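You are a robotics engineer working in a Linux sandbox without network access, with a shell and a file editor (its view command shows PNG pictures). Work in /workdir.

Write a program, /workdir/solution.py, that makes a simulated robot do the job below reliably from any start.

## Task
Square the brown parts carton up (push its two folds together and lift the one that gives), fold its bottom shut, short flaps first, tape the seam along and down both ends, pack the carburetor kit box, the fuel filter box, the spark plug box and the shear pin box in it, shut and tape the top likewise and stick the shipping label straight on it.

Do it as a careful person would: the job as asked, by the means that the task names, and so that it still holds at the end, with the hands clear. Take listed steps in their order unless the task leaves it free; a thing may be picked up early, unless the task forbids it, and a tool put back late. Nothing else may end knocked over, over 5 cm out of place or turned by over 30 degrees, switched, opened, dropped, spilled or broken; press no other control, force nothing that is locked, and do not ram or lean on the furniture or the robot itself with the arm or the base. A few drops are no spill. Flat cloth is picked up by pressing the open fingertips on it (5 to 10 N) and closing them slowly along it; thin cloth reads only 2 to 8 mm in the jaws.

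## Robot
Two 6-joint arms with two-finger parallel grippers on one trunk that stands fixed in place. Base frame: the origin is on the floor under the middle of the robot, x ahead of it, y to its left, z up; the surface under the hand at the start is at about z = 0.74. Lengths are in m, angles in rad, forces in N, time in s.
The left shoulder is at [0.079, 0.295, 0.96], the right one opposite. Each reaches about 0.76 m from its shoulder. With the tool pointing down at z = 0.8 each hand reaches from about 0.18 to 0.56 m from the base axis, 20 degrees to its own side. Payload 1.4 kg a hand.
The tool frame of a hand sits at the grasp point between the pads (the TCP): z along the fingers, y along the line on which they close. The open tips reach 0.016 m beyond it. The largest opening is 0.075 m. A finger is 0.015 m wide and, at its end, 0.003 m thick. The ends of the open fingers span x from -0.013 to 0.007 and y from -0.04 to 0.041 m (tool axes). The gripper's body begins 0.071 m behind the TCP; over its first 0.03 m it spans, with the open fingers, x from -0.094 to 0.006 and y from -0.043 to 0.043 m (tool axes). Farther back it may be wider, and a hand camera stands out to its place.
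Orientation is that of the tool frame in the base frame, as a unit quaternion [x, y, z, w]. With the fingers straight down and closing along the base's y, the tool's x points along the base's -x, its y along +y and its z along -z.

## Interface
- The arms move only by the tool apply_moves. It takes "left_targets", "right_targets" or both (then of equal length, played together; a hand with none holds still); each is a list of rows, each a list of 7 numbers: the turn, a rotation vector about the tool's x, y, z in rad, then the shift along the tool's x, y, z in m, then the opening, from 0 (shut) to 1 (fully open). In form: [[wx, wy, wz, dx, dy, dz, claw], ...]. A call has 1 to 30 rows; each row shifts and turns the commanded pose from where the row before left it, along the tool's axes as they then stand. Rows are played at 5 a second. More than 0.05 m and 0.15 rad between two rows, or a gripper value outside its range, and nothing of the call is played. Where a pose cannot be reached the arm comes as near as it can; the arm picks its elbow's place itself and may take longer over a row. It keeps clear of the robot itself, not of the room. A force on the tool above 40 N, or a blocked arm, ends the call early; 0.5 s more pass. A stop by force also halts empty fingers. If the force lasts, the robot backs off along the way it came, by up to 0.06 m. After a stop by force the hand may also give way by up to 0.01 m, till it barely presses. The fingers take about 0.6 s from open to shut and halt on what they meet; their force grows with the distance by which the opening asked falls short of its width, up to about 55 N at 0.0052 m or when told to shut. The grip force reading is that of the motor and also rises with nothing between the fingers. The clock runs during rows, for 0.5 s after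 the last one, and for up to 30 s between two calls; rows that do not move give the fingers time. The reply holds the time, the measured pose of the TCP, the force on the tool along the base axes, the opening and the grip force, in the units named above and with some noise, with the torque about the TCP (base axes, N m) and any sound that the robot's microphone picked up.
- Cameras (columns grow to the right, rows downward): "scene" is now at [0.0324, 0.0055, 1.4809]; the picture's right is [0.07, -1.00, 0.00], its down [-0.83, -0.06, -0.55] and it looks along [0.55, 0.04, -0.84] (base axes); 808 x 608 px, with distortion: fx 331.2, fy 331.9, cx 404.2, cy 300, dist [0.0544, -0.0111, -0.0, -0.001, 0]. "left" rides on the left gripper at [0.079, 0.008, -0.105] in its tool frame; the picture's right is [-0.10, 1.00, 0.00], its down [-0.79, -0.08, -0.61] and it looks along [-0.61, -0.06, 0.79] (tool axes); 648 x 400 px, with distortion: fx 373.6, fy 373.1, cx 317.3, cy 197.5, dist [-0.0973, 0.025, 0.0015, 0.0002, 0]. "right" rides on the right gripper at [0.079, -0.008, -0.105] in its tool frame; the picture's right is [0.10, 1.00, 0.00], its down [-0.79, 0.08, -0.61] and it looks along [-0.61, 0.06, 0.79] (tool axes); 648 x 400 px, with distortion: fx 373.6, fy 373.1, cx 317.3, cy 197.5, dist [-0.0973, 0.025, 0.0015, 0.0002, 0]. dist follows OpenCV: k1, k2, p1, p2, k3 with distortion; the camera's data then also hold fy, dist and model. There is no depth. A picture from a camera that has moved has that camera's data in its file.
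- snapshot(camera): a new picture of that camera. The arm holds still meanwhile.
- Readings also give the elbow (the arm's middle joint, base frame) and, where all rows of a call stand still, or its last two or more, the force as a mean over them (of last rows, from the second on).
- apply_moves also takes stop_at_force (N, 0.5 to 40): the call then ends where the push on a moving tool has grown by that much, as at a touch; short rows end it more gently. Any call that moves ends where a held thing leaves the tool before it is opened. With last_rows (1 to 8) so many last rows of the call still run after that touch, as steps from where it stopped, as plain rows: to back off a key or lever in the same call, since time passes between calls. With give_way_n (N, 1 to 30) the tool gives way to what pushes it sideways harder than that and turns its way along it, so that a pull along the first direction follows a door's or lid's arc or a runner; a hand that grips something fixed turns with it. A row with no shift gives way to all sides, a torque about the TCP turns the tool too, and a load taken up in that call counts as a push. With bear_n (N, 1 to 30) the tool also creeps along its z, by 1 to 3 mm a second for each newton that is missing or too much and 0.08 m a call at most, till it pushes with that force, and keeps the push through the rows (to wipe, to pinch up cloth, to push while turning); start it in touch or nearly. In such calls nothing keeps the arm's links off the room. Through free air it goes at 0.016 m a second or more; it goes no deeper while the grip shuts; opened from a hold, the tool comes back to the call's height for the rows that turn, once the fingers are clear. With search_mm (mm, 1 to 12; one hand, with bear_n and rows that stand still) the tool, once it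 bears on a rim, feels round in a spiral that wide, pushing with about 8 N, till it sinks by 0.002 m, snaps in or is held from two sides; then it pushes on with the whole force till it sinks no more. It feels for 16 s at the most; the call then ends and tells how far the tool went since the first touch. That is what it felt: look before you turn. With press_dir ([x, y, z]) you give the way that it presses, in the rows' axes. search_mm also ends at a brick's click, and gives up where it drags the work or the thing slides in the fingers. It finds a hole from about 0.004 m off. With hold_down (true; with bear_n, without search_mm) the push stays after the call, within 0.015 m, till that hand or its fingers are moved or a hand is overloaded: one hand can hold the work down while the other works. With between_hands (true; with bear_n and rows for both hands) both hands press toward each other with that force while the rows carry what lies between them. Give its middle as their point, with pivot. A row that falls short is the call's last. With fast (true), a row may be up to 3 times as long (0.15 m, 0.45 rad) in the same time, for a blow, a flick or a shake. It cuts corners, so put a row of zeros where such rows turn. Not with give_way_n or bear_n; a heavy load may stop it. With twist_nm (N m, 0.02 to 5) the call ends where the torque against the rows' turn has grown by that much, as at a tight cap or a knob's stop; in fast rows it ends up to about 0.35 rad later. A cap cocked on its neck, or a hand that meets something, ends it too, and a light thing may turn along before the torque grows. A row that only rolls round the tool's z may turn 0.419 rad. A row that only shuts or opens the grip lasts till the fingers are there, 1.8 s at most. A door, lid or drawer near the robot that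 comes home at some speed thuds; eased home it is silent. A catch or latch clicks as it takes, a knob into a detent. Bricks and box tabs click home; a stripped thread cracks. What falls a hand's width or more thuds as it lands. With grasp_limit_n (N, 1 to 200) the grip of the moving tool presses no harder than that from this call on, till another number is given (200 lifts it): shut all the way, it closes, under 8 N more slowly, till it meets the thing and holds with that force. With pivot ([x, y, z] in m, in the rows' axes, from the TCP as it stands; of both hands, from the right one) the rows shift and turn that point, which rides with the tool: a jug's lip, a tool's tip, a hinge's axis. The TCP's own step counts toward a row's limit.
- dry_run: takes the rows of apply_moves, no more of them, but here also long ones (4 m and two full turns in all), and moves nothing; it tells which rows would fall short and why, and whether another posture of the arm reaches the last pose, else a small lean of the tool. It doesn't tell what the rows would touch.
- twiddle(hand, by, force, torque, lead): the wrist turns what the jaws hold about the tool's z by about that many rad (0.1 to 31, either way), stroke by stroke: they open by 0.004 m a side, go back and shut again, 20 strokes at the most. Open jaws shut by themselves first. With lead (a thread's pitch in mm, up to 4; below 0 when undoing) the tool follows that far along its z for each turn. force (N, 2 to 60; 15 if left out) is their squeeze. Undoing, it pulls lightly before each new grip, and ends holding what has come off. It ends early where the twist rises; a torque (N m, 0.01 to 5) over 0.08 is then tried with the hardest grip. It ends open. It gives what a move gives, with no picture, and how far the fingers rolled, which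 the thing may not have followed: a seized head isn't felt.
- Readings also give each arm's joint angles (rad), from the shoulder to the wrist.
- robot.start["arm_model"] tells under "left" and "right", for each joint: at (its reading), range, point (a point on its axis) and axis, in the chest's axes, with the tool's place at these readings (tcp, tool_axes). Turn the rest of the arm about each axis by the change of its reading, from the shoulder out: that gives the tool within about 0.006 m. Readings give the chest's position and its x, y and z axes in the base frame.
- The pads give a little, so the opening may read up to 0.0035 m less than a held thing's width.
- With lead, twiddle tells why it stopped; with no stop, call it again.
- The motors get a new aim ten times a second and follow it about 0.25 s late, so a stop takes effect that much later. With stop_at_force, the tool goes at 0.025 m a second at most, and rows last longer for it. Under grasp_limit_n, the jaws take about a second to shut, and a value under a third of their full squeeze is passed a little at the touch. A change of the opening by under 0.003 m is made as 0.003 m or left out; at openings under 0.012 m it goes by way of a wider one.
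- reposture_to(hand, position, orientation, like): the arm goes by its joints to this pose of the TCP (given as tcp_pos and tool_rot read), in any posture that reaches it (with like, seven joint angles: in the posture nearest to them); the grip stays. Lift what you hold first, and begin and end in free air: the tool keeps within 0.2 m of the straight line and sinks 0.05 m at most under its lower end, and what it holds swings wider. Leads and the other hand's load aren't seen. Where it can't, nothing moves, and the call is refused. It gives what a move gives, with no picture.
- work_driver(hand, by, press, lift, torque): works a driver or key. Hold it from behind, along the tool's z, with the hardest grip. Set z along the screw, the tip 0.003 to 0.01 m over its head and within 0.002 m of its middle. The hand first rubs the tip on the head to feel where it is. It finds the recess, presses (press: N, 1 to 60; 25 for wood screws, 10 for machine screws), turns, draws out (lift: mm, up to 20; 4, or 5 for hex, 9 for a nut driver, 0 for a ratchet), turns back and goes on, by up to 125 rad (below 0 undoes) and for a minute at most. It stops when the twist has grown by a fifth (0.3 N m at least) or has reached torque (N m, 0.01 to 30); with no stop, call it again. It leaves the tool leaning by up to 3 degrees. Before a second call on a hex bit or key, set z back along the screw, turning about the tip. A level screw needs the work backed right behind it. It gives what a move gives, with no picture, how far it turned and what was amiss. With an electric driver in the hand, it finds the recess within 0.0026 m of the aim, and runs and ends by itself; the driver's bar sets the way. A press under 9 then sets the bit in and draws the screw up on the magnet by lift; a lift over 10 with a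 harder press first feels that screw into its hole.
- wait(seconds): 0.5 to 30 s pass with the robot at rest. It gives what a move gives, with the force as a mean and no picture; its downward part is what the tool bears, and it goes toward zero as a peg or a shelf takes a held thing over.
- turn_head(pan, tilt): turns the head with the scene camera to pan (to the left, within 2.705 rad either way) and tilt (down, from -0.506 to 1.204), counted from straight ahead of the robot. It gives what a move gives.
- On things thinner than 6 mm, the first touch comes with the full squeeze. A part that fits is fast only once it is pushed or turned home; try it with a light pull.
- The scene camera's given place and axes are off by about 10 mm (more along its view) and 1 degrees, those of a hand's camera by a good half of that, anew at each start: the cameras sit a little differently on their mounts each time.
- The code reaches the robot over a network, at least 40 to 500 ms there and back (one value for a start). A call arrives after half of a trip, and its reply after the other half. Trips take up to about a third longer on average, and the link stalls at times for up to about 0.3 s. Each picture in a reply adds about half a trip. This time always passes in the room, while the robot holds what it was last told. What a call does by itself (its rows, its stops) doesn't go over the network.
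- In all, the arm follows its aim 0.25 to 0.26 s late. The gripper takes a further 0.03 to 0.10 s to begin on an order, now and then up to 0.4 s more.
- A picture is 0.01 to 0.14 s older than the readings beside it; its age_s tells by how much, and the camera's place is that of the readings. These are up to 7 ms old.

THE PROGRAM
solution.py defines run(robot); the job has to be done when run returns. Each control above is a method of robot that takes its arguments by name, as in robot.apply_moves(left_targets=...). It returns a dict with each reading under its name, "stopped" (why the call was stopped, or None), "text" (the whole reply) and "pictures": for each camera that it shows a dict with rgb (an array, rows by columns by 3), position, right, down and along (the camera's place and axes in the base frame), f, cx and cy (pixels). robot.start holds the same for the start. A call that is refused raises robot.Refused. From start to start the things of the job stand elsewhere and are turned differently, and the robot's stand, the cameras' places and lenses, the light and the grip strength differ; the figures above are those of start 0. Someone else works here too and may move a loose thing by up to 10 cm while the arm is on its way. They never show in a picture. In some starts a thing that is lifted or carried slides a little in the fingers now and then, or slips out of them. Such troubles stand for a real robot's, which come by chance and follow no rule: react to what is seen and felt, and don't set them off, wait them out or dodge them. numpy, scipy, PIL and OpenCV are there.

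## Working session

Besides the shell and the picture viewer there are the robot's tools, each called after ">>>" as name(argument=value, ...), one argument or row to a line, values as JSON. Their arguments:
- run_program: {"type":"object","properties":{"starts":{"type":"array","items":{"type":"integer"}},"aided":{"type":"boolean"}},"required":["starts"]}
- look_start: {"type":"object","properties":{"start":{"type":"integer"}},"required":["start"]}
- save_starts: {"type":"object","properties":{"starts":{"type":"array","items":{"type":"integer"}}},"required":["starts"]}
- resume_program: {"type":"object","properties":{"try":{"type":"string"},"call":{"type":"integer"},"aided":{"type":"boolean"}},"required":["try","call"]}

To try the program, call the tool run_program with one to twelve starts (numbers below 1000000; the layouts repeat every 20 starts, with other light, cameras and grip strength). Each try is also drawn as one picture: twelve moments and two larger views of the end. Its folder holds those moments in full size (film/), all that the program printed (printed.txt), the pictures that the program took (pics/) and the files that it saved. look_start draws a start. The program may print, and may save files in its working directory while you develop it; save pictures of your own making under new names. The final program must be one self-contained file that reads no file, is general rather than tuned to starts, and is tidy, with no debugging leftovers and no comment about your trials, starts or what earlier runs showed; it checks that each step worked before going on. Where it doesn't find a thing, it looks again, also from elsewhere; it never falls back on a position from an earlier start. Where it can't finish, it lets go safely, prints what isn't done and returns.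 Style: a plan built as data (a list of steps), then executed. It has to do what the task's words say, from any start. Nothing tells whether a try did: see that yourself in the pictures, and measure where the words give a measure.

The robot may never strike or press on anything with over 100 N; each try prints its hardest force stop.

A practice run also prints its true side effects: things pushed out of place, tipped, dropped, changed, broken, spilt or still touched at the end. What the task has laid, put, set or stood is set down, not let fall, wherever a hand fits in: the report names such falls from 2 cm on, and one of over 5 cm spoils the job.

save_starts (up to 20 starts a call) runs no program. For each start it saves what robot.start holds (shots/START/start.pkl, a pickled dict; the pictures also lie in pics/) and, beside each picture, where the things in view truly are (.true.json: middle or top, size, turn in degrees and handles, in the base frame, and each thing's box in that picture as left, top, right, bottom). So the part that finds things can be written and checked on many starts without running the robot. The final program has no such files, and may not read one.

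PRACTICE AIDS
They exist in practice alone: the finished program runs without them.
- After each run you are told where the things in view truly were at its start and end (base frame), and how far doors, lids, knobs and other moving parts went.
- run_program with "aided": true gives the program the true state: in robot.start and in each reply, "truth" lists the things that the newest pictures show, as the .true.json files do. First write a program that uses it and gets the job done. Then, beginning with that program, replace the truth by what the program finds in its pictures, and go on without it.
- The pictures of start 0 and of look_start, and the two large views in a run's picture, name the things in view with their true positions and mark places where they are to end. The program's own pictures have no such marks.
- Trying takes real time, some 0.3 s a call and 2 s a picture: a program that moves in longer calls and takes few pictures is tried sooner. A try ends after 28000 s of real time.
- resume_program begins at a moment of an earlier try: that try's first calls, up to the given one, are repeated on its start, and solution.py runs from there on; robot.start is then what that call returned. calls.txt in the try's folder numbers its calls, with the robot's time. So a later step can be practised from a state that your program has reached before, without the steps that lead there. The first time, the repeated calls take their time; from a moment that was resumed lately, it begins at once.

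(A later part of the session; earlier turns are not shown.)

```bash
cd /workdir; cat dev/geo.py dev/opt.py; cat dev/ba.py dev/ba2.py dev/ba4.py; cat solution.py
```

```text
import sys; sys.path.insert(0,'/workdir/dev')
from lib import *
def _line(a,b,r,n): return [(*(A(*a)+(A(*b)-A(*a))*k/max(1,n-1)),r) for k in range(n)]
def hand_balls(o):
    B=[]
    for s in (-1,1):
        for z in (.0145,.008,0,-.01,-.02,-.032,-.045,-.056):
            th=.003+(.016-z)*.33; r=min(th,.024)/2
            x0=np.interp(-z,[-.016,.02,.035,.045,.06],[-.005,-.04,-.06,-.094,-.094])
            n=max(2,int((.006-x0)/max(.006,r*1.5)))
            B+=_line((x0+r,s*(o/2+r),z),(.006-r,s*(o/2+r),z),r,n)
    nf=len(B)
    for y in (-.03,0,.03): B+=_line((-.08,y,-.085),(-.008,y,-.085),.016,4)
    B+=_line((-.044,0,-.11),(-.044,0,-.166),.031,3)
    B+=_line((.01,0,-.105),(.07,0,-.125),.009,4)+[(.088,0,-.12,.018)]
    return np.array(B),nf
_H={}
def balls(side,p,R,o=0.):
    """spheres (x,y,z,r) of a whole arm, or None; second value: number that belong to the fingers"""
    q=ik(side,p,R)
    if q is None: return None,0
    key=round(o,3)
    if key not in _H: _H[key]=hand_balls(o)
    H,nf=_H[key]; _,_,P,Ax=fk(side,q)
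    B=[np.c_[p+H[:,:3]@R.T,H[:,3]]]
    up=side*Ax[4]; f=unit(P[4]-P[3])
    B.append(np.array(_line(P[4]-up*.0,P[4]+up*.055,.032,3)+_line(P[3],P[4]+up*.04,.032,3)))
    n=np.cross(Ax[2],unit(P[3]-P[2]))
    B.append(np.array(_line(P[3],P[2]-n*.055,.036,8)+_line(P[2],P[1],.042,7)+[(*P[0]-Z*.06,.05)]))
    return np.vstack(B),nf
def gap(Ba,Bb): return float((np.linalg.norm(Ba[:,None,:3]-Bb[None,:,:3],axis=2)-Ba[:,None,3]-Bb[None,:,3]).min())
def box_gap(B,c,Rm,half):
    d=np.abs((B[:,:3]-c)@Rm)-half
    return float((np.linalg.norm(np.maximum(d,0),axis=1)+np.minimum(d.max(1),0)-B[:,3]).min())
PLATE=(A(0,0,.835),np.eye(3),A(.16,.44,.015))
def plate_gap(B): return box_gap(B[:-8],*PLATE)
def mast_gap(B): return float((np.hypot(B[:,0]+.04,B[:,1])-B[:,3]).min()-.04)
def carton(c,C,al=2,flaps={}):
    """boards as name:(centre,R,half). C columns: b (toward top), a (left), up; c = middle of the front wall's outer face"""
    t=.0037; al=rad(al); u=A(0,-math.cos(al),math.sin(al)); out={}
    p0=A(0,.105,t); p1=A(0,-.105,t); p2=p1+.15*u; p3=p0+.15*u
    for n,(a,b,h) in dict(front=(p0,p1,.053),right=(p1,p2,.049),back=(p2,p3,.053),left=(p3,p0,.049)).items():
        d=unit(b-a); nrm=np.cross(d,X)*-1; m=(a+b)/2; l=np.linalg.norm(b-a)/2
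        out[n]=(m+nrm*t/2,np.c_[X,d,np.cross(X,d)],A(h,l,t/2))
        for e,s in (('b',-1),('t',1)):
            f=rad(flaps.get(n[0]+e,0)); v=s*X*math.cos(f)-nrm*math.sin(f); w=nrm*math.cos(f)+s*X*math.sin(f)
            out[n[0]+e]=(m+s*X*h+v*.0375+w*t/2,np.c_[v,d,np.cross(v,d)],A(.0375,l-.003,t/2))
    return {k:(c+C@m,C@Rm,h) for k,(m,Rm,h) in out.items()}
def check(Lp=None,Rp=None,things={},oL=0,oR=0,show=.012):
    out=[];Bs={}
    for n,side,w,o in (('L',1,Lp,oL),('R',-1,Rp,oR)):
        if w is None: continue
        B,nf=balls(side,w[0],w[1],o)
        if B is None: out.append(n+' UNREACH'); continue
        Bs[n]=B
        s=f'{n} m{margin(side,w[0],w[1]):.2f} pl{plate_gap(B)*1e3:.0f} tb{((B[nf:,2]-B[nf:,3]).min()-.74)*1e3:.0f}'
        if mast_gap(B)<.06: s+=f' mast{mast_gap(B)*1e3:.0f}'
        for k,bx in things.items():
            g,gf=box_gap(B[nf:],*bx),box_gap(B[:nf],*bx)
            if g<show: s+=f' {k}:{g*1e3:.0f}'
            if gf<show/3: s+=f' {k}(f):{gf*1e3:.0f}'
        out.append(s)
    if len(Bs)==2: out.append(f"LR{gap(Bs['L'],Bs['R'])*1e3:.0f}")
    return ' | '.join(out)
def draw(Lp=None,Rp=None,things={},oL=0,oR=0,views=((180,89),(200,25),(-90,10)),size=330,span=.8,mid=(.35,0,.88)):
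    ims=[]
    for az,el in views:
        e=A(math.cos(rad(az))*math.cos(rad(el)),math.sin(rad(az))*math.cos(rad(el)),math.sin(rad(el))); r=unit(np.cross(Z,e)); u=np.cross(e,r); k=size/span
        px=lambda P:np.c_[size/2+k*((P-mid)@r),size/2-k*((P-mid)@u)].astype(np.int32)
        items=[]
        for side,w,o,col in ((1,Lp,oL,(90,140,255)),(-1,Rp,oR,(255,120,100))):
            if w is None: continue
            B,nf=balls(side,w[0],w[1],o)
            if B is not None: items+=[(b[:3]@e,'c',b,col) for b in B]
        for n,(c,Rm,h) in {**things,'plate':PLATE}.items():
            for ax in range(3):
                i,j=(ax+1)%3,(ax+2)%3; s=np.sign(Rm[:,ax]@e)
                P=np.array([c+Rm[:,ax]*h[ax]*s+Rm[:,i]*h[i]*a+Rm[:,j]*h[j]*b for a,b in((-1,-1),(1,-1),(1,1),(-1,1))])
                sh=.6+.4*abs(Rm[:,ax]@unit(A(.3,.5,.8))); col=(120,120,120) if n=='plate' else (220,170,100)
                items.append((P.mean(0)@e-(1 if n=='plate' and el>30 else 0),'p',P,tuple(int(x*sh) for x in col)))
        im=np.full((size,size,3),245,np.uint8)
        cv2.polylines(im,[px(np.array([[.2,-.5,.74],[.7,-.5,.74],[.7,.5,.74],[.2,.5,.74]]))],True,(150,150,150))
        for _,t,g,col in sorted(items,key=lambda x:x[0]):
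            if t=='c': c=tuple(px(g[None,:3])[0].tolist()); cv2.circle(im,c,max(1,int(g[3]*k)),col,-1); cv2.circle(im,c,max(1,int(g[3]*k)),tuple(int(x*.7) for x in col),1)
            else: cv2.fillPoly(im,[px(g)],col); cv2.polylines(im,[px(g)],True,(60,40,0))
        ims.append(im)
    return np.hstack(ims)
def sheet(rows,f='/workdir/pics/a.png',cols=1):
    while len(rows)%cols: rows=rows+[rows[0]*0]
    cv2.imwrite(f,np.vstack([np.hstack(rows[i:i+cols]) for i in range(0,len(rows),cols)])[...,::-1])
ROLLER=A(.231,-.032,0)
def gun_grip(tau,u=None):
    """tool pose in the gun's frame"""
    t=rad(tau); R=frame(A(math.sin(t),0,-math.cos(t)),-X)
    u=np.interp(tau,[0,15,30,45],[-.003,.015,.032,.042]) if u is None else u
    return A(u,0,-.022)-R[:,2]*.016+(A(math.tan(t)*.0,0,0)),R
def gun_frame(sig,gam):
    g=rad(gam); f=Rz(rad(sig))@X; u=f*math.sin(g)-Z*math.cos(g); v=f*math.cos(g)+Z*math.sin(g)
    return np.c_[u,v,np.cross(u,v)]
def gun_tool(P,G,grip): return P+G@(grip[0]-ROLLER),G@grip[1]
def gun_grip2(tau,u=.05):
    t=rad(tau); R=frame(A(math.sin(t),0,-math.cos(t)),X)
    return A(u,0,-.022)-R[:,2]*.016,R
GCOM=A(.11,.01,0); GW=4.5
def gun_wp(P,G,grip,F=(0,0,0),w=GW):
    p,R=gun_tool(P,G,grip); com=P+G@(GCOM-ROLLER)
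    return (*loaded(-1,p,R,np.asarray(F,float)+Z*w,at=P,M=np.cross(com-P,Z*w)),0)
def gun_now(h,grip):
    G=h.Rm@grip[1].T; return h.p-G@(grip[0]-ROLLER),G

T=.0037
def back_frame_tool(H,B,beta,s=.095,d=.032):
    """tool pinching the back bottom flap. H: bottom end of hinge p3; B: columns b,a,n of the back wall; s: distance from p3"""
    be=rad(beta); z=B[:,0]*math.cos(be)-B[:,2]*math.sin(be); R=frame(z,-B[:,1])
    return H-B[:,1]*s-z*(.075-d+.016),R
def held(H,B,al,beta):
    """boards of the carton whose back wall is at H,B"""
    a=rad(al); p3=A(-.053,.105-.15*math.cos(a),T+.15*math.sin(a))
    return carton(H-B@p3,B,al,{'bb':-beta})
def corners(boards):
    return np.array([c+Rm@(h*A(i,j,0)) for c,Rm,h in boards.values() for i in(-1,1) for j in(-1,1)])
def twist(u,be,push=0.):
    I=lambda a,b:a+(b-a)*u
    B0=Rz(rad(I(5,50)))@rot(Y*rad(90-I(82,56)))@rot(X*rad(-I(12,16))); H=A(I(.33,.45),I(-.06,-.01),I(.96,1.09)+.4*u*(1-u))
    B=B0@rot(X*rad(176*u)); RL=aim(I(-62,-68),I(46,66),-Z+.01*X)@Rz(rad(-45))
    return at(H+B0@A(.035,.105,.005-push),RL,0),(*back_frame_tool(H,B,be),0),H,B,B0
def slerp(Ra,Rb,t): return Ra@rot(rotvec(Ra.T@Rb)*t)
def stand_pose(c,sig,z=.74):
    """H,B of the back wall for a tube standing bottom up at c with seam heading sig"""
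    a=Rz(rad(sig))@X; B=np.c_[-Z,a,np.cross(-Z,a)]
    return A(c[0],c[1],z+.181)+B[:,2]*.075+a*.105,B
def gun_balls(P,G):
    B=_line((-.05,0,0),(.05,0,0),.016,6)+[(.1244+.03*math.cos(a),.024+.03*math.sin(a),0,.028) for a in np.arange(0,6.2,.7)]+_line((.17,-.02,0),(.215,-.025,0),.022,3)
    B=np.array(B); return np.c_[P+(B[:,:3]-ROLLER)@G.T,B[:,3]]
def tcheck(P,G,g,Lp=None,things={},oL=0,F=(0,0,0)):
    Rp=gun_tool(P,G,g); s=check(Lp,Rp,things,oL,.022)+f' ld{margin(-1,*gun_wp(P,G,g,F)[:2]):.2f}'
    if Lp is not None: s+=f' Lgun{gap(balls(1,Lp[0],Lp[1],oL)[0],gun_balls(P,G))*1e3:.0f}'
    return s
from geo import *
from scipy.optimize import minimize
def standing(c,sig,up='b',flaps={},z0=.74):
    """boards of a square carton standing at c; flaps: near/far (short), back/front (long) angles of the upper flaps"""
    s=Rz(rad(sig))@X; n=np.cross(Z,s); zc=z0+(.128 if up=='b' else .0567)
    C=np.c_[-Z,s,-n]; fl={'rb':flaps.get('near',0),'lb':flaps.get('far',0),'bb':flaps.get('back',0),'fb':flaps.get('front',0)}
    bd=carton(A(c[0],c[1],zc)+n*(.075+T),C,90,fl)
    if up!='b': bd={k:v for k,v in bd.items() if k[-1]!='t' or k in('front','left','right')}
    return bd,A(c[0],c[1],zc),s,n
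def soft(s,k=6): s=np.array(s); m=s.min(); return -m+np.log(np.exp(-k*(s-m)).sum())/k
def solve(f,v0,bounds,it=40):
    lo,hi=np.array(bounds,float).T
    r=minimize(lambda w:soft(f(lo+(hi-lo)*w)),(np.array(v0)-lo)/(hi-lo),bounds=[(0,1)]*len(lo),method='L-BFGS-B',options=dict(maxiter=it,eps=1e-3))
    return lo+(hi-lo)*r.x,-r.fun
def tool(h,t,r):
    """heading, tilt, roll (0: camera below/behind)"""
    return Rz(rad(h))@rot(Y*rad(-t))@DOWN@Rz(rad(r))
class HL: side=1
class HR: side=-1
import sys,glob; sys.path.insert(0,'/workdir/dev')
from lib import *
from scipy.optimize import least_squares
def load(D):
    V=[]
    for f in sorted(glob.glob(D+'/snap_*.pkl')):
        d=pickle.load(open(f,'rb')); cam=f.split('_')[-2]; d['cam']=cam; d['file']=f; V.append(d)
    return V
def feats(v):
    pic=v['pic']; g=cv2.cvtColor(pic['rgb'],cv2.COLOR_RGB2GRAY)
    k,d=cv2.SIFT_create(1500,contrastThreshold=.02).detectAndCompute(g,None)
    uv=np.array([p.pt for p in k])-.25; d=np.sqrt(d/d.sum(1,keepdims=True))
    K=np.array([[pic['f'],0,pic['cx']],[0,pic['fy'],pic['cy']],[0,0,1]])
    n=cv2.undistortPoints(uv.reshape(-1,1,2),K,np.array(pic['dist'],float)).reshape(-1,2)
    v['n']=np.c_[n,np.ones(len(n))]; v['n']/=np.linalg.norm(v['n'],axis=1,keepdims=True); v['d']=d; v['uv']=uv
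    v['C']=np.array(pic['position']); v['W']=np.c_[pic['right'],pic['down'],pic['along']]
def pairs(V):
    out=[]
    for i,a in enumerate(V):
        for j in range(i):
            b=V[j]; base=np.linalg.norm(a['C']-b['C'])
            if base<.03: continue
            S=a['d']@b['d'].T; k=S.argmax(1); best=S[np.arange(len(k)),k]; mut=S.argmax(0)[k]==np.arange(len(k))
            S[np.arange(len(k)),k]=-1; sec=S.max(1)
            m=np.where(mut&((1-best)<.6*(1-sec)))[0]
            if len(m)<8: continue
            ra=a['n'][m]@a['W'].T; rb=b['n'][k[m]]@b['W'].T
            same=np.linalg.norm(a['uv'][m]-b['uv'][k[m]],axis=1)<2.5
            nrm=np.cross(unit(a['C']-b['C']),ra); nrm/=np.linalg.norm(nrm,axis=1,keepdims=True)
            m=m[(np.abs((nrm*rb).sum(1))<.25)&~same]
            if len(m)<8: continue
            pa=a['n'][m,:2]/a['n'][m,2:]; pb=b['n'][k[m],:2]/b['n'][k[m],2:]
            E,inl=cv2.findEssentialMat(pa,pb,np.eye(3),cv2.RANSAC,.999,.003)
            if E is None or inl.sum()<8: continue
            m=m[inl.ravel()>0]; out.append((i,j,m,k[m]))
    return out
def tracks(V,P):
    par={}
    def find(x):
        while par.setdefault(x,x)!=x: par[x]=par[par[x]]; x=par[x]
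        return x
    key=lambda i,m:(i,)+tuple(V[i]['uv'][m].round(1))
    idx={}
    for i,j,ma,mb in P:
        for x,y in zip(ma,mb):
            a,b=key(i,x),key(j,y); idx[a]=x; idx[b]=y; par[find(a)]=find(b)
    T={}
    for x in list(par): T.setdefault(find(x),[]).append((x[0],idx[x]))
    T=[t for t in T.values() if len({v for v,_ in t})==len(t)]
    ti=np.array([k for k,t in enumerate(T) for _ in t]); vi=np.array([v for t in T for v,_ in t]); n=np.array([V[v]['n'][m] for t in T for v,m in t])
    return ti,vi,n
def tri(Cs,Ws,ti,vi,n,w):
    r=np.einsum('kij,kj->ki',Ws[vi],n); M=(np.eye(3)-r[:,:,None]*r[:,None,:])*w[:,None,None]; N=ti.max()+1
    Am=np.zeros((N,3,3)); bv=np.zeros((N,3)); np.add.at(Am,ti,M); np.add.at(bv,ti,np.einsum('kij,kj->ki',M,Cs[vi]))
    P=np.linalg.solve(Am+1e-6*np.eye(3),(bv+1e-6*A(.6,0,.8))[...,None])[...,0]
    d=P[ti]-Cs[vi]; dist=np.linalg.norm(d,axis=1); e=d/dist[:,None]-r
    return P,e*370,dist
if __name__=='__main__':
    for D in sys.argv[1:]:
        V=load(D); t=time.time()
        for v in V: feats(v)
        P=pairs(V); T=tracks(V,P); print(D,len(V),len(P),T[0].max()+1,len(T[0]),round(time.time()-t,1),np.bincount(T[1],minlength=len(V)))
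        for v in V: v.pop('d')
        pickle.dump((V,T),open(D+'/tracks.pkl','wb'))
from ba import *
def gravity(side,q):
    p,R,P,Ax=fk(side,q); tau=np.zeros(6)
    for m,c,nj in ((1.0,(P[1]+P[2])/2,2),(.9,(P[2]+P[3])/2,3),(.4,(P[3]+P[4])/2,4),(.35,P[4],5),(.55,p-R@A(.04,0,.09),6)):
        tau[:nj]+=np.einsum('ij,ij->i',np.cross(c-P[:nj],A(0,0,-9.81*m)),Ax[:nj])
    return tau
def poses(V,x,model):
    Cs=[];Ws=[]
    for k,v in enumerate(V):
        if v['cam']=='scene':
            e=x[:6]; Cs.append(v['C']+v['W']@e[:3]); Ws.append(v['W']@rot(e[3:])); continue
        side=1 if v['cam']=='left' else -1; y=x[6:24] if side>0 else x[24:42]; p,R,q,o=v['L' if side>0 else 'R']
        if 'fk' not in v: v['fk']=fk(side,q)[:2]; v['g']=gravity(side,q)
        p0,R0=v['fk']; p1,R1=fk(side,q+y[:6]+y[12:18]*v['g'])[:2]; D=R1@R0.T
        W=D@v['W']; Cs.append(p1+D@(v['C']-p0)+W@y[6:9]); Ws.append(W@rot(y[9:12]))
    return np.array(Cs),np.array(Ws)
def fit(V,T,sag=0.):
    ti,vi,n=T; arm=[.04]*6+[.005]*3+[.01]*3+list(A(1,1,1,8,8,8)*.005*sag+1e-7); sg=A(.008,.008,.012,.015,.015,.015,*arm,*arm)
    x=np.zeros(42); w=np.ones(len(ti))
    for it,sc in enumerate((30,15,8,4,2,1.5,1,1,1,1)):
        Cs,Ws=poses(V,x*sg,0); P,e,dist=tri(Cs,Ws,ti,vi,n,w); wt=w/np.clip(dist,.2,2)**2
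        P,e,dist=tri(Cs,Ws,ti,vi,n,wt); r=np.linalg.norm(e,axis=1); w=1/(1+(r/sc)**2)*(dist>.15)+1e-4
        wt=w/np.clip(dist,.2,2)**2
        f=lambda x:np.r_[(tri(*poses(V,x*sg,0),ti,vi,n,wt)[1]*np.sqrt(w)[:,None]).ravel()/(3*sc),x]
        f0=f(x); J=np.array([(f(x+d*1e-3)-f0)/1e-3 for d in np.eye(42)]).T; x=x-np.linalg.lstsq(J,f0,rcond=None)[0]
    return x*sg,r,P,np.sqrt(np.diag(np.linalg.inv(J.T@J)))*sg
if __name__=='__main__':
  for D in sys.argv[1:]:
    V,T=pickle.load(open(D+'/tracks.pkl','rb'))
    for sag in (0,1):
        x,r,P,sd=fit(V,T,sag); print(D,sag,'median',np.median(r).round(2),'<1:',(r<1).mean().round(2))
        print('  scene',(x[:3]*1e3).round(),np.degrees(x[3:6]).round(1))
        for y in (x[6:24],x[24:42]): print('  arm',np.degrees(y[:6]).round(1),(y[6:9]*1e3).round(),np.degrees(y[9:12]).round(1),(y[12:]*1e3).round(1) if sag else '')
    print('  sd',np.degrees(sd[6:12]).round(1),np.degrees(sd[24:30]).round(1)); print('  per view',np.array([np.median(r[T[1]==k]) if (T[1]==k).any() else -1 for k in range(len(V))]).round(1))
from ba import *
from ba2 import gravity
def campose(v,y):
    if v['cam']=='scene': return v['C']+v['W']@y[:3],v['W']@rot(y[3:6])
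    side=1 if v['cam']=='left' else -1; q=v['L' if side>0 else 'R'][2]
    if 'fk' not in v: v['fk']=fk(side,q)[:2]; v['g']=gravity(side,q)
    p0,R0=v['fk']; p1,R1=fk(side,q+y[:6]+y[12:18]*v['g']+y[18:24]*np.tanh(v['g']/A(1,.3,.3,.05,.05,.03)))[:2]; D=R1@R0.T; W=D@v['W']
    return p1+D@(v['C']-p0)+W@y[6:9],W@rot(y[9:12])
SL={'scene':slice(0,6),'left':slice(6,30),'right':slice(30,54)}
def fit(V,T,sag=0.,play=0.,jit=(.0005,.002),scales=(40,20,10,5,3,2,1.5,1,1,1,1,1)):
    ti,vi,n=T; n=n[:,:2]/n[:,2:]; NV=len(V); N=ti.max()+1
    arm=[.025]*3+[.04]*3+[.004]*3+[.008]*3+list(A(1,1,1,8,8,8)*.003*sag+1e-7)+[.01*play+1e-7]*6
    sg=np.r_[.007,.007,.012,.013,.013,.013,arm,arm,np.tile([jit[0]]*3+[jit[1]]*3,NV)]; x=np.zeros(len(sg)); M=len(x)
    def cams():
        C=np.zeros((NV,3));W=np.zeros((NV,3,3));G=np.zeros((NV,6,M))
        for k,v in enumerate(V):
            sl=SL[v['cam']]; y=x[sl]; c,w=campose(v,y)
            for j in range(len(y)):
                y2=y.copy(); y2[j]+=1e-5; c2,w2=campose(v,y2); d=w2@w.T; G[k,:,sl.start+j]=np.r_[c2-c,d[2,1],d[0,2],d[1,0]]/1e-5
            e=x[54+6*k:60+6*k]; G[k,:,54+6*k:60+6*k]=np.eye(6); C[k]=c+e[:3]; W[k]=rot(e[3:])@w
        return C,W,G.reshape(-1,M)
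    C,W,G=cams(); P=tri(C,W,ti,vi,T[2],np.ones(len(ti)))[0]
    for sc in scales:
        C,W,G=cams()
        for inner in range(3):
            d=P[ti]-C[vi]; c=np.einsum('kj,kji->ki',d,W[vi]); z=np.maximum(c[:,2],.05); u=c[:,:2]/z[:,None]; e=(n-u)*370; r=np.linalg.norm(e,axis=1)
            w=(c[:,2]>.17)/(1+(r/sc)**2)**2/sc**2
            Jp=(W[vi].transpose(0,2,1)[:,:2]-u[:,:,None]*W[vi][:,None,:,2])*(370/z)[:,None,None]
            Hp=np.zeros((N,3,3)); np.add.at(Hp,ti,np.einsum('k,kai,kaj->kij',w,Jp,Jp)); Hi=np.linalg.inv(Hp+np.eye(3)*100)
            gp=np.zeros((N,3)); np.add.at(gp,ti,np.einsum('k,kai,ka->ki',w,Jp,e))
            if inner<2: P=P+np.einsum('nij,nj->ni',Hi,gp)
        Jc=np.concatenate([-Jp,np.cross(Jp,d[:,None,:])],2)
        Hc=np.zeros((NV,6,6)); np.add.at(Hc,vi,np.einsum('k,kai,kaj->kij',w,Jc,Jc)); gc=np.zeros((NV,6)); np.add.at(gc,vi,np.einsum('k,kai,ka->ki',w,Jc,e))
        B=np.zeros((NV,6,N,3)); B[vi,:,ti]=np.einsum('k,kai,kaj->kij',w,Jc,Jp); BH=np.einsum('vinj,njk->vink',B,Hi).reshape(NV*6,-1); B=B.reshape(NV*6,-1)
        from scipy.linalg import block_diag
        S=block_diag(*Hc)-BH@B.T; g=gc.ravel()-BH@gp.ravel(); H=G.T@S@G+np.diag(sg**-2)
        dx=np.linalg.solve(H,G.T@g-x/sg**2); x+=dx; P=P+np.einsum('nij,nj->ni',Hi,gp-(B.T@(G@dx)).reshape(N,3))
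    return x,r,P,np.sqrt(np.diag(np.linalg.inv(H))),((x/sg)**2)
def check_truth(V,T,P,r):
    tr={t['name']:t for v in V for t in v['truth'] or []}; good=np.bincount(T[0],r<1)>=4; out=[]
    for k,h in (('shipping label',.815),('carburetor kit box',.774),('fuel filter box',.782),('spark plug box',.766),('shear pin box',.77)):
        c=A(*tr[k]['centre']); m=good&(np.linalg.norm(P[:,:2]-c[:2],axis=1)<.04)&(abs(P[:,2]-h)<.03)
        if m.sum()>3: out.append(f"{k[:4]} n{m.sum()} dz{(np.median(P[m,2])-h)*1e3:.0f}")
    return out
if __name__=='__main__':
  for D in sys.argv[1:]:
    V,T=pickle.load(open(D+'/tracks.pkl','rb'))
    for sag,play in ((0,0),(1,0),(0,1)):
        x,r,P,sd,chi=fit(V,T,sag,play); E=x[54:].reshape(-1,6); hand=np.array([v['cam']!='scene' for v in V])
        print(D,sag,play,'median',np.median(r).round(2),'<1:',(r<1).mean().round(2),'chi',chi[:54].sum().round(),chi[54:].sum().round(),np.degrees(E[hand,3:].std(0)).round(2),np.degrees(E[~hand,3:].std(0)).round(2),check_truth(V,T,P,r))
        print('  scene',(x[:3]*1e3).round(),np.degrees(x[3:6]).round(1))
        for y in (x[6:30],x[30:54]): print('  arm',np.degrees(y[:6]).round(1),(y[6:9]*1e3).round(),np.degrees(y[9:12]).round(1),(y[12:18]*1e3).round(1) if sag else '',np.degrees(y[18:]).round(1) if play else '')
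        if not sag+play: pickle.dump((x,P),open(D+'/fit.pkl','wb'))
import sys; sys.path.insert(0,'/workdir/dev')
from stages import *
def run(robot):
    b=Bot(robot); L,R=b.L,b.R; P=pickle.load(open('/workdir/dev/calposes.pkl','rb'))
    park=lambda s:(A(.25,s*.5,1.04),tool(s*30,25,0),1)
    b.move(L=[park(1)],R=[park(-1)],step=.045); b.snap('scene')
    for pan,tilt in ((0,1.15),(.35,.9),(-.35,.9),(0,.8),(0,1.0)): b.head(pan,tilt); b.snap('scene')
    for h in (L,R):
        for k,(p,Rm) in enumerate(P[h.side]):
            b.go(h,p,Rm,1,step=.045,turn=.14); b.snap(h.name)
            if k%4==1: b.snap('scene','hand')
        b.via(h,[park(h.side)],step=.045)
```

View /workdir/start0/pics/000_scene.png

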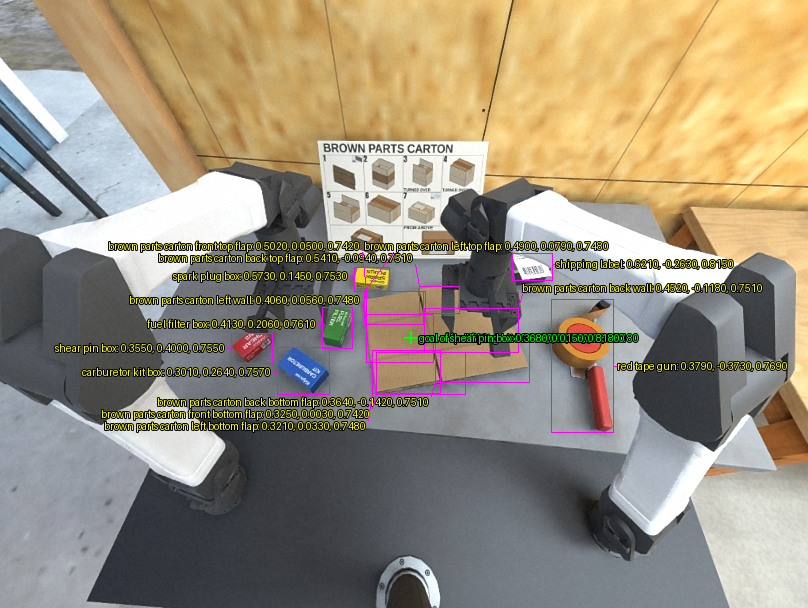

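```bash
cd /workdir; cat dev/lay.py dev/lg dev/last dev/see dev/mont.py; ls runs | tail -30; ls runs/061_start8 | head -20; cat shots/8/pics/000_scene.true.json | head -c 3000
```

```text
import sys,glob; sys.path.insert(0,'/workdir/dev')
from lib import *
def layout(k):
    T={}
    for f in glob.glob(f'/workdir/shots/{k}/pics/*.true.json'):
        for t in json.load(open(f))['things']: T[t['name'].replace('brown parts ','')]=t
    return T
if __name__=='__main__':
    ims=[]
    for k in range(20):
        T=layout(k); d=pickle.load(open(f'/workdir/shots/{k}/start.pkl','rb')); pic=d['pictures']['scene']
        xs=np.linspace(.78,.08,234); ys=np.linspace(.56,-.62,394); G=np.stack(np.meshgrid(xs,ys,indexing='ij'),-1)
        uv=project(pic,np.c_[G.reshape(-1,2),np.full(G.size//2,.745)]).reshape(G.shape).astype(np.float32)
        im=cv2.remap(pic['rgb'],uv[...,0],uv[...,1],cv2.INTER_LINEAR)//2+64
        px=lambda P:np.c_[(.56-P[:,1])/.003,(.78-P[:,0])/.003].round().astype(np.int32)
        def rect(c,yaw,x0,x1,y0,y1,col): cv2.polylines(im,[px(A(*c)+np.array([[x0,y0,0],[x1,y0,0],[x1,y1,0],[x0,y1,0]])@Rz(rad(yaw)).T)],True,col,1,cv2.LINE_AA)
        if 'carton' in T: t=T['carton']; rect(t['centre'],t['yaw'],-.105,.255,-.128,.128,(255,160,0))
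        for n,col in (('carburetor kit box',(0,0,255)),('fuel filter box',(0,200,0)),('spark plug box',(255,255,0)),('shear pin box',(255,0,0))):
            t=T[n]; l,w=t['size'][:2]; rect(t['centre'],t['yaw'],-l/2,l/2,-w/2,w/2,col)
        if 'shipping label' in T: t=T['shipping label']; rect(t['centre'],t['yaw'],-.057,.057,-.03,.09,(0,0,0))
        if 'red tape gun' in T: t=T['red tape gun']; rect(t['handles'][0],t['yaw'],-.06,.24,-.045,.078,(255,0,255))
        rect((0,0,0),0,0,.165,-.45,.45,(255,255,255)); rect((.41,-.04,0),-35,-.107,.107,-.079,.079,(0,255,255))
        cv2.putText(im,str(k),(3,16),0,.6,(0,0,0),2); ims.append(im)
    cv2.imwrite('/workdir/pics/a.png',np.vstack([np.hstack(ims[i:i+4]) for i in range(0,20,4)])[...,::-1])
#!/bin/bash
# lg [n] : compact tail of the last log (state string only when it changes)
D=$(/workdir/dev/last); grep -v felt $D/log.txt | python3 -c "
import sys
last=None;out=[]
for l in sys.stdin:
    l=l.rstrip()
    if l.startswith('    ') and out: out[-1]+=' >'+l.strip(); continue
    a,_,c=l.rpartition('|') if '|' in l else (l,'','')
    if ' snap ' in l and not c: i=l.find('C['); a,c=(l[:i],l[i:]) if i>0 else (l,'')
    c=c.strip(); out.append(' '.join(a.split())+(' | '+c if c and c!=last else '')); last=c or last
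print('\n'.join(x[:${2:-210}] for x in out[-${1:-30}:]))"
#!/bin/bash
ls -d /workdir/runs/*/ | sort -V | tail -${1:-1} | head -1 | sed 's:/$::'
#!/bin/bash
# see [loglines] [cols] [scale] : tail of the last log, montage of the pictures taken after the resume
D=$(/workdir/dev/last); grep -v felt $D/log.txt | cut -c1-190 | tail -${1:-20}
N=$(grep -c ' snap ' $D/log.txt); [ -n "$4" ] && N=$4
python3 /workdir/dev/mont.py /workdir/pics/a.png ${2:-4} ${3:-0.5} - $(ls $D/pics/*.png | sort -V | tail -$N)
#!/usr/bin/env python3
"""mont.py out cols scale [crop x0,y0,x1,y1|-] files...  (png or snap pkl)"""
import sys,pickle,os
from PIL import Image,ImageDraw
out,cols,sc,crop=sys.argv[1],int(sys.argv[2]),float(sys.argv[3]),sys.argv[4]
ims=[]
for f in sys.argv[5:]:
    im=Image.fromarray(pickle.load(open(f,'rb'))['pic']['rgb']) if f.endswith('.pkl') else Image.open(f).convert('RGB')
    if crop!='-': im=im.crop(tuple(map(int,crop.split(','))))
    im=im.resize((int(im.width*sc),int(im.height*sc)),Image.LANCZOS); d=ImageDraw.Draw(im); t=os.path.basename(f).replace('snap_','')[:-4]; d.rectangle((0,0,6*len(t)+4,12),fill='black'); d.text((2,0),t,fill='yellow'); ims.append(im)
w=max(i.width for i in ims);h=max(i.height for i in ims)
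W=Image.new('RGB',(w*min(cols,len(ims)),h*((len(ims)+cols-1)//cols)))
for k,i in enumerate(ims): W.paste(i,(k%cols*w,k//cols*h))
W.save(out)
035_start8
036_start8
037_start8
038_start8
039_start8
040_start8
041_start8
042_start8
043_start8
044_start8
045_start8
046_start8
047_start8
048_start8
049_start8
050_start8
051_start8
052_start8
053_start8
054_start8
055_start8
056_start8
057_start8
058_start8
059_start8
060_start8
061_start11
061_start15
061_start3
061_start8
calls.txt
film
film.png
fit.pkl
log.txt
pics
printed.txt
snap_002_scene_.pkl
snap_004_scene_.pkl
snap_006_scene_.pkl
snap_008_scene_.pkl
snap_010_scene_.pkl
snap_012_scene_.pkl
snap_014_left_.pkl
snap_016_left_.pkl
snap_017_scene_hand.pkl
snap_019_left_.pkl
snap_021_left_.pkl
snap_023_left_.pkl
snap_025_left_.pkl
{"time_s": 0.0, "things": [{"name": "brown parts carton", "centre": [0.43, 0.015, 0.742], "size": [0.21, 0.106, 0.004], "yaw": -90.0, "tilt": 0, "foot_top_z": [0.74, 0.743]}, {"name": "carburetor kit box", "centre": [0.516, 0.378, 0.757], "size": [0.1, 0.054, 0.034], "yaw": -5.0, "tilt": 0, "foot_top_z": [0.74, 0.774], "box": [233, 226, 271, 274]}, {"name": "brown parts carton inside", "top": [0.383, 0.015, 0.818], "size": [0.198, 0.138], "yaw": -90.0}, {"name": "fuel filter box", "centre": [0.53, 0.284, 0.761], "size": [0.085, 0.042, 0.042], "yaw": -42.0, "tilt": 0, "foot_top_z": [0.74, 0.782], "box": [279, 225, 320, 268]}, {"name": "spark plug box", "centre": [0.313, 0.286, 0.753], "size": [0.088, 0.05, 0.026], "yaw": 172.0, "tilt": 0, "foot_top_z": [0.74, 0.766], "box": [252, 312, 296, 362]}, {"name": "shear pin box", "centre": [0.327, 0.404, 0.755], "size": [0.07, 0.045, 0.03], "yaw": -26.0, "tilt": 0, "foot_top_z": [0.74, 0.77], "box": [194, 304, 241, 348]}, {"name": "shipping label", "centre":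 [0.6, -0.305, 0.815], "size": [0.076, 0.114, 0.0], "yaw": -90.0, "tilt": 0, "foot_top_z": [0.814, 0.816], "box": [551, 215, 593, 245]}, {"name": "brown parts carton back bottom flap", "centre": [0.339, -0.135, 0.751], "handles": [[0.309, -0.169, 0.751]], "moves": "turns", "axis": [0.0, -1.0, 0.0], "pivot": [0.377, -0.135, 0.751], "now": 0.0, "shut_open": [90.0, 0.0], "box": [434, 319, 540, 363]}, {"name": "brown parts carton front bottom flap", "centre": [0.339, 0.015, 0.742], "handles": [[0.309, 0.049, 0.742]], "moves": "turns", "axis": [0.0, 1.0, 0.0], "pivot": [0.377, 0.015, 0.742], "now": 0.0, "shut_open": [90.0, 0.0], "box": [359, 321, 462, 358]}, {"name": "brown parts carton left bottom flap", "centre": [0.343, 0.045, 0.748], "handles": [[0.313, 0.021, 0.749]], "moves": "turns", "axis": [0.0, -1.0, 0.03], "pivot": [0.381, 0.045, 0.748], "now": 0.0, "shut_open": [90.0, 0.0], "box": [359, 314, 433, 353]}, {"name": "brown parts carton back wall", "centre": [0.43, -0.135, 0.751], "moves": "turns", "axis": [-1.0, 0.0, 0.0], "pivot": [0.43, -0.24, 0.749], "now": 178.0, "shut_open": [90.0, 0.0], "box": [434, 275, 539, 327]}, {"name": "brown parts carton left wall", "centre": [0.43, 0.045, 0.748], "moves": "turns", "axis": [-1.0, 0.0, 0.0], "pivot": [0.43, -0.03, 0.749], "now": 2.0, "shut_open": [90.0, 0.0], "box": [362, 273, 435, 318]}, {"name": "brown parts carton left top flap", "centre": [0.517, 0.045, 0.748], "handles": [[0.547, 0.045, 0.748]], "moves": "turns", "axis": [0.0, 1.0, -0.03], "pivot": [0.479, 0.045, 0.748], "now": 0.0, "shut_open": [90.0, 0.0], "box": [370, 246, 426, 276]}, {"name": "brown parts carton back top flap", "centre": [0.521, -0.135, 0.751], "handles": [[0.551, -0.135, 0.751]], "moves": "turns", "axis": [0.0, 1.0, 0.0], "pivot": [0.483, -0.135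, 0.751], "now": 0.0, "shut_open": [90.0, 0.0], "box": [443, 252, 533, 281]}, {"name": "brown parts carton front top flap", "centre": [0.521, 0.015, 0.742], "handles": [[0.551, 0.015, 0.
```

```bash
cd /workdir; for k in 042 048 051 052 053 054 059 060; do echo "=== $k"; cat runs/${k}_start8/solution.py; done; python3 dev/lay.py
```

```text
=== 042
import sys; sys.path.insert(0,'/workdir/dev')
from stages import *
def run(robot):
    b=Bot(robot); L,R=b.L,b.R
    try:
        b.wait(20)
        c,s,n,sg=sframe2(b)
        fL=lambda a:tl(a,[0,90],(-94,56,-7),(-94,44,-42)); fR=lambda a:tl(a,[0,90],(43,43,-3),(78,40,-50))
        b.move(L=[at(tip(L)+n*.03,fL(0)),at(tip(L)+n*.04+Z*.07,fL(0))],R=[at(tip(R)+Z*.02,fR(90)),at(tip(R)+Z*.08-n*.02,fR(90))],step=.015); ok(b); b.snap('scene')
        c,s,n,sg=sframe2(b)
        HL=c+n*.079+Z*.053-s*.02; HR=c-n*.079+Z*.053+s*.0
        e=lambda d,a,r:r*(Z*math.cos(rad(a))+d*math.sin(rad(a)))
        b.move(L=[at(HL+n*.02+Z*.055,fL(0))],R=[at(HR+e(n,50,.055),fR(90))],step=.015)
        L.push=A(0,0,0); R.push=A(0,0,-7)
        servo(b,{R:(HR+e(n,90,.052),fR(90))})
        L.push=-n*5
        for a in (10,25,40,55,70,85,90):
            if a>30: L.push=rot(s*rad(15))@L.push
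            servo(b,{L:(HL+e(-n,a,.057),fL(a))},its=2,tol=.008)
        b.snap('scene')
    except Abort: b.snap('scene')
=== 048
import sys; sys.path.insert(0,'/workdir/dev')
from stages import *
def run(robot):
    b=Bot(robot); L,R=b.L,b.R
    try:
        R.grip=0; g=lift_gun(b,gun_grip2(20)); b.snap('scene'); straddle(b); b.snap('scene')
        c,s,n,sg=sframe2(b); top=c+Z*.057
        def to(ss,z,gam,F=(0,0,0),**k):
            b.via(R,[gun_wp(top+s*ss+Z*z,gun_frame(sg,gam),g,F)],**k); ok(b)
            P,G=gun_now(R,g); d=P-top; b.log('    roller',(A(d@s,d@n,d[2])*1e3).round(),'gam',round(deg(math.atan2(G[:,0]@s,-G[2,0]))),'w',(A(G[:,2]@s,G[:,2]@n,G[2,2])).round(2),b.truth['red tape gun'].get('handles'),b.truth['red tape gun']['centre'])
        to(.17,.03,5); to(.16,-.035,3); b.snap('scene'); b.snap('right')
        to(.121,-.035,3,-s*5,step=.008); b.snap('scene')
        to(.121,-.01,5,-s*5,step=.008); to(.121,.015,8,-s*4,step=.008); b.snap('scene')
        to(.10,.025,12,-Z*5-s*2,step=.008); to(.06,.025,15,-Z*8-s*2,step=.008); to(.0,.025,12,-Z*8-s*2,step=.008); b.snap('scene'); b.snap('right')
    except Abort: b.snap('scene')
=== 051
import sys; sys.path.insert(0,'/workdir/dev')
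from stages import *
def run(robot):
    b=Bot(robot); L,R=b.L,b.R
    try:
        b.snap('right'); T=Taper(b,gun_grip2(20)); T.dn=-.002; s,n=T.s,T.n
        T.to(-.10,.028,25,0,5); T.to(-.10,.028,40,0,5)
        P=T.top+n*.052+s*.05; RL=tool(-70,55,0)
        b.via(L,[at(P+n*.03+Z*.06,RL,0),at(P+Z*.02,RL,0)]); ok(b)
        b.via(L,[press(L,P,RL,(0,0,-6),0),press(L,P,RL,(0,0,-12),0)],step=.012); ok(b); P=tip(L)
        T.to(-.10,.028,55,0,5); b.snap('scene'); b.snap('left')
        z0=T.p[2]; ss=T.p[0]
        while T.p[2]>z0-.012 and ss>-.16:
            ss-=.008; T.to(ss,T.p[2],55,0,5)
        b.via(L,[press(L,P,RL,A(0,0,-12)-s*4,0)],step=.012); ok(b); b.snap('scene')
        T.to(T.p[0],T.p[2],55,5,0); s1=T.p[0]
        for z in (-.01,-.025,-.04): T.to(s1,z,55,6,1)
        b.snap('scene')
        for g in (45,35,25): T.to(s1,-.04,g,5,0)
        b.snap('scene')
        T.to(s1-.03,-.04,30,0,0); T.to(s1-.04,.06,20); b.snap('scene')
    except Abort: b.snap('scene')
=== 052
import sys; sys.path.insert(0,'/workdir/dev')
from stages import *
def run(robot):
    b=Bot(robot); L,R=b.L,b.R
    try:
        g=gun_grip2(20); b.snap('right'); T=Taper(b,g); T.use_true=True; T.dn=-.002; s,n=T.s,T.n
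        P=tip(L); RL=tool(-70,55,0); d=A(.05,-.02,0)
        b.move(L=[press(L,P+d,RL,A(0,0,-12)+unit(d)*6,0)],R=[gun_wp(T.top+d-s*.10+Z*.022,gun_frame(T.sg,40),g,-Z*3)],step=.008); ok(b)
        P=tip(L); b.via(L,[press(L,P,RL,A(0,0,-12),0)],step=.012); b.snap('scene'); b.snap('right')
        T=Taper(b,g); T.use_true=True; T.dn=-.008; s,n=T.s,T.n
        T.to(T.p[0],T.p[2],48,0,5)
        z0=T.p[2]; ss=T.p[0]
        while T.p[2]>z0-.012 and ss>-.17:
            ss-=.008; T.to(ss,T.p[2],48,0,5)
        b.via(L,[press(L,P,RL,A(0,0,-12)-s*4,0)],step=.012); ok(b); b.snap('scene')
        T.to(T.p[0],T.p[2],48,5,0); s1=T.p[0]
        for z in (-.01,-.025,-.04): T.to(s1,z,48,6,1)
        b.snap('scene')
        for k in (40,32,24): T.to(s1,-.04,k,5,0)
        b.snap('scene')
        T.to(s1-.03,-.04,30,0,0); T.to(s1-.04,.06,20); b.snap('scene')
    except Abort: b.snap('scene')
=== 053
import sys; sys.path.insert(0,'/workdir/dev')
from stages import *
def run(robot):
    b=Bot(robot); L,R=b.L,b.R
    try:
        g=gun_grip2(20); b.snap('right'); T=Taper(b,g); T.use_true=True; s,n=T.s,T.n; s0=T.p[0]
        for z in (.035,.05,.07,.1): T.to(s0,z,12)
        b.snap('scene')
        b.via(R,[gun_wp(A(.42,-.3,1.0),gun_frame(-50,25),g)]); ok(b); b.snap('scene')
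        RL=tool(T.sg,45,0); P=T.top-s*.109-Z*.07
        b.via(L,[at(P-s*.04+n*.1+Z*.12,RL,1),at(P-s*.04+Z*.09,RL,1),at(P-s*.025+Z*.02,RL,1)]); ok(b); b.snap('left')
        b.via(L,[at(P+s*.05+n*.008,RL,1)],step=.01); ok(b)
        b.via(L,[at(P+s*.02+Z*.01,RL,1),at(P+Z*.12,RL,1)]); b.snap('scene'); b.snap('right')
        T=Taper(b,g); T.use_true=True; T.dn=-.008; s,n=T.s,T.n
        P=T.top+n*.035+s*.06; RL=tool(-70,55,0)
        b.via(L,[at(P+n*.03+Z*.06,RL,0),at(P+Z*.02,RL,0)]); ok(b)
        b.via(L,[press(L,P,RL,(0,0,-6),0),press(L,P,RL,(0,0,-12),0)],step=.012); ok(b); P=tip(L)
        T.to(-.09,.07,48,step=.03); T.to(-.09,.02,48,0,5)
        z0=T.p[2]; ss=T.p[0]
        while T.p[2]>z0-.012 and ss>-.17:
            ss-=.008; T.to(ss,T.p[2],48,0,5)
        b.via(L,[press(L,P,RL,A(0,0,-12)-s*3,0)],step=.012); ok(b); b.snap('scene')
        T.to(T.p[0],T.p[2],48,5,0); s1=T.p[0]
        for z in (-.015,-.03,-.045): T.to(s1,z,48,6,1)
        b.snap('scene')
        for k in (40,32,24): T.to(s1,-.045,k,5,0)
        b.snap('scene')
        T.to(s1-.03,-.045,30,0,0); T.to(s1-.04,.06,20); b.snap('scene')
        b.via(R,[gun_wp(A(.36,-.3,1.0),gun_frame(-50,25),g)]); ok(b); b.snap('scene')
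    except Abort: b.snap('scene')
=== 054
import sys; sys.path.insert(0,'/workdir/dev')
from stages import *
def run(robot):
    b=Bot(robot); L,R=b.L,b.R
    try:
        P=tip(L); b.via(L,[at(P,L.Rm),at(P+A(-.03,.1,.08),tool(-80,55,0))],step=.02); ok(b)
        put_gun(b,gun_grip2(20),(.42,-.43),-122); b.snap('right')
        b.via(R,[(A(.36,-.3,1.0),tool(-20,30,0),1)]); ok(b); b.snap('scene')
        turn_over(b,(.40,-.03),2)
    except Abort: b.snap('scene')
=== 059
import sys; sys.path.insert(0,'/workdir/dev')
from stages import *
def run(robot):
    b=Bot(robot); L,R=b.L,b.R
    try:
        b.snap('scene'); c,s,n,sg=sframe2(b,-30)
        two(b,[clasp(c,sg,.96,0,0,.06,0,False)])
        G=lambda c,sg,z,F,out=0,w=0: palms(c,sg,z,F,30,out,w)
        two(b,[G(c,sg,.97,0,.05),G(c,sg,.865,0,.025)],tag='near')
        two(b,[G(c,sg,.865,0,.005),G(c,sg,.865,7)],step=.012,tag='squeeze'); prel(b,sg); b.snap('scene')
        c1,sg1=A(.42,0),0
        two(b,[G(c[:2]+(c1-c[:2])*k,sg+(sg1-sg)*k,.89,7,0,1) for k in (0,.5,1)]+[G(c1,sg1,.862,7)],step=.012,tag='shift'); prel(b,sg1)
        two(b,[G(c1,sg1,.865,0,.025)],step=.012,tag='free')
        quarter3(b,c1,sg1,.865,.925,.849)
        quarter3(b,c1,sg1,.86,.90,.80)
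        two(b,[palms(c1,sg1,.95,0,0,.05)]); b.snap('scene')
    except Abort: b.snap('scene')
=== 060
import sys; sys.path.insert(0,'/workdir/dev')
from stages import *
def run(robot):
    b=Bot(robot); L,R=b.L,b.R
    try:
        b.snap('scene'); shift2(b,(.40,-.02),-36,.805,0)
        b.move(R=[(A(.3,-.3,1.0),tool(0,25,0),.8)],L=[at(A(.36,.25,.96),box_tool(0,-20),1)]); b.snap('scene')
        pack(b,'carburetor kit box',0,1); pack(b,'fuel filter box',1,-1); pack(b,'spark plug box',0,-1); pack(b,'shear pin box',1,1)
    except Abort: b.snap('scene')
```

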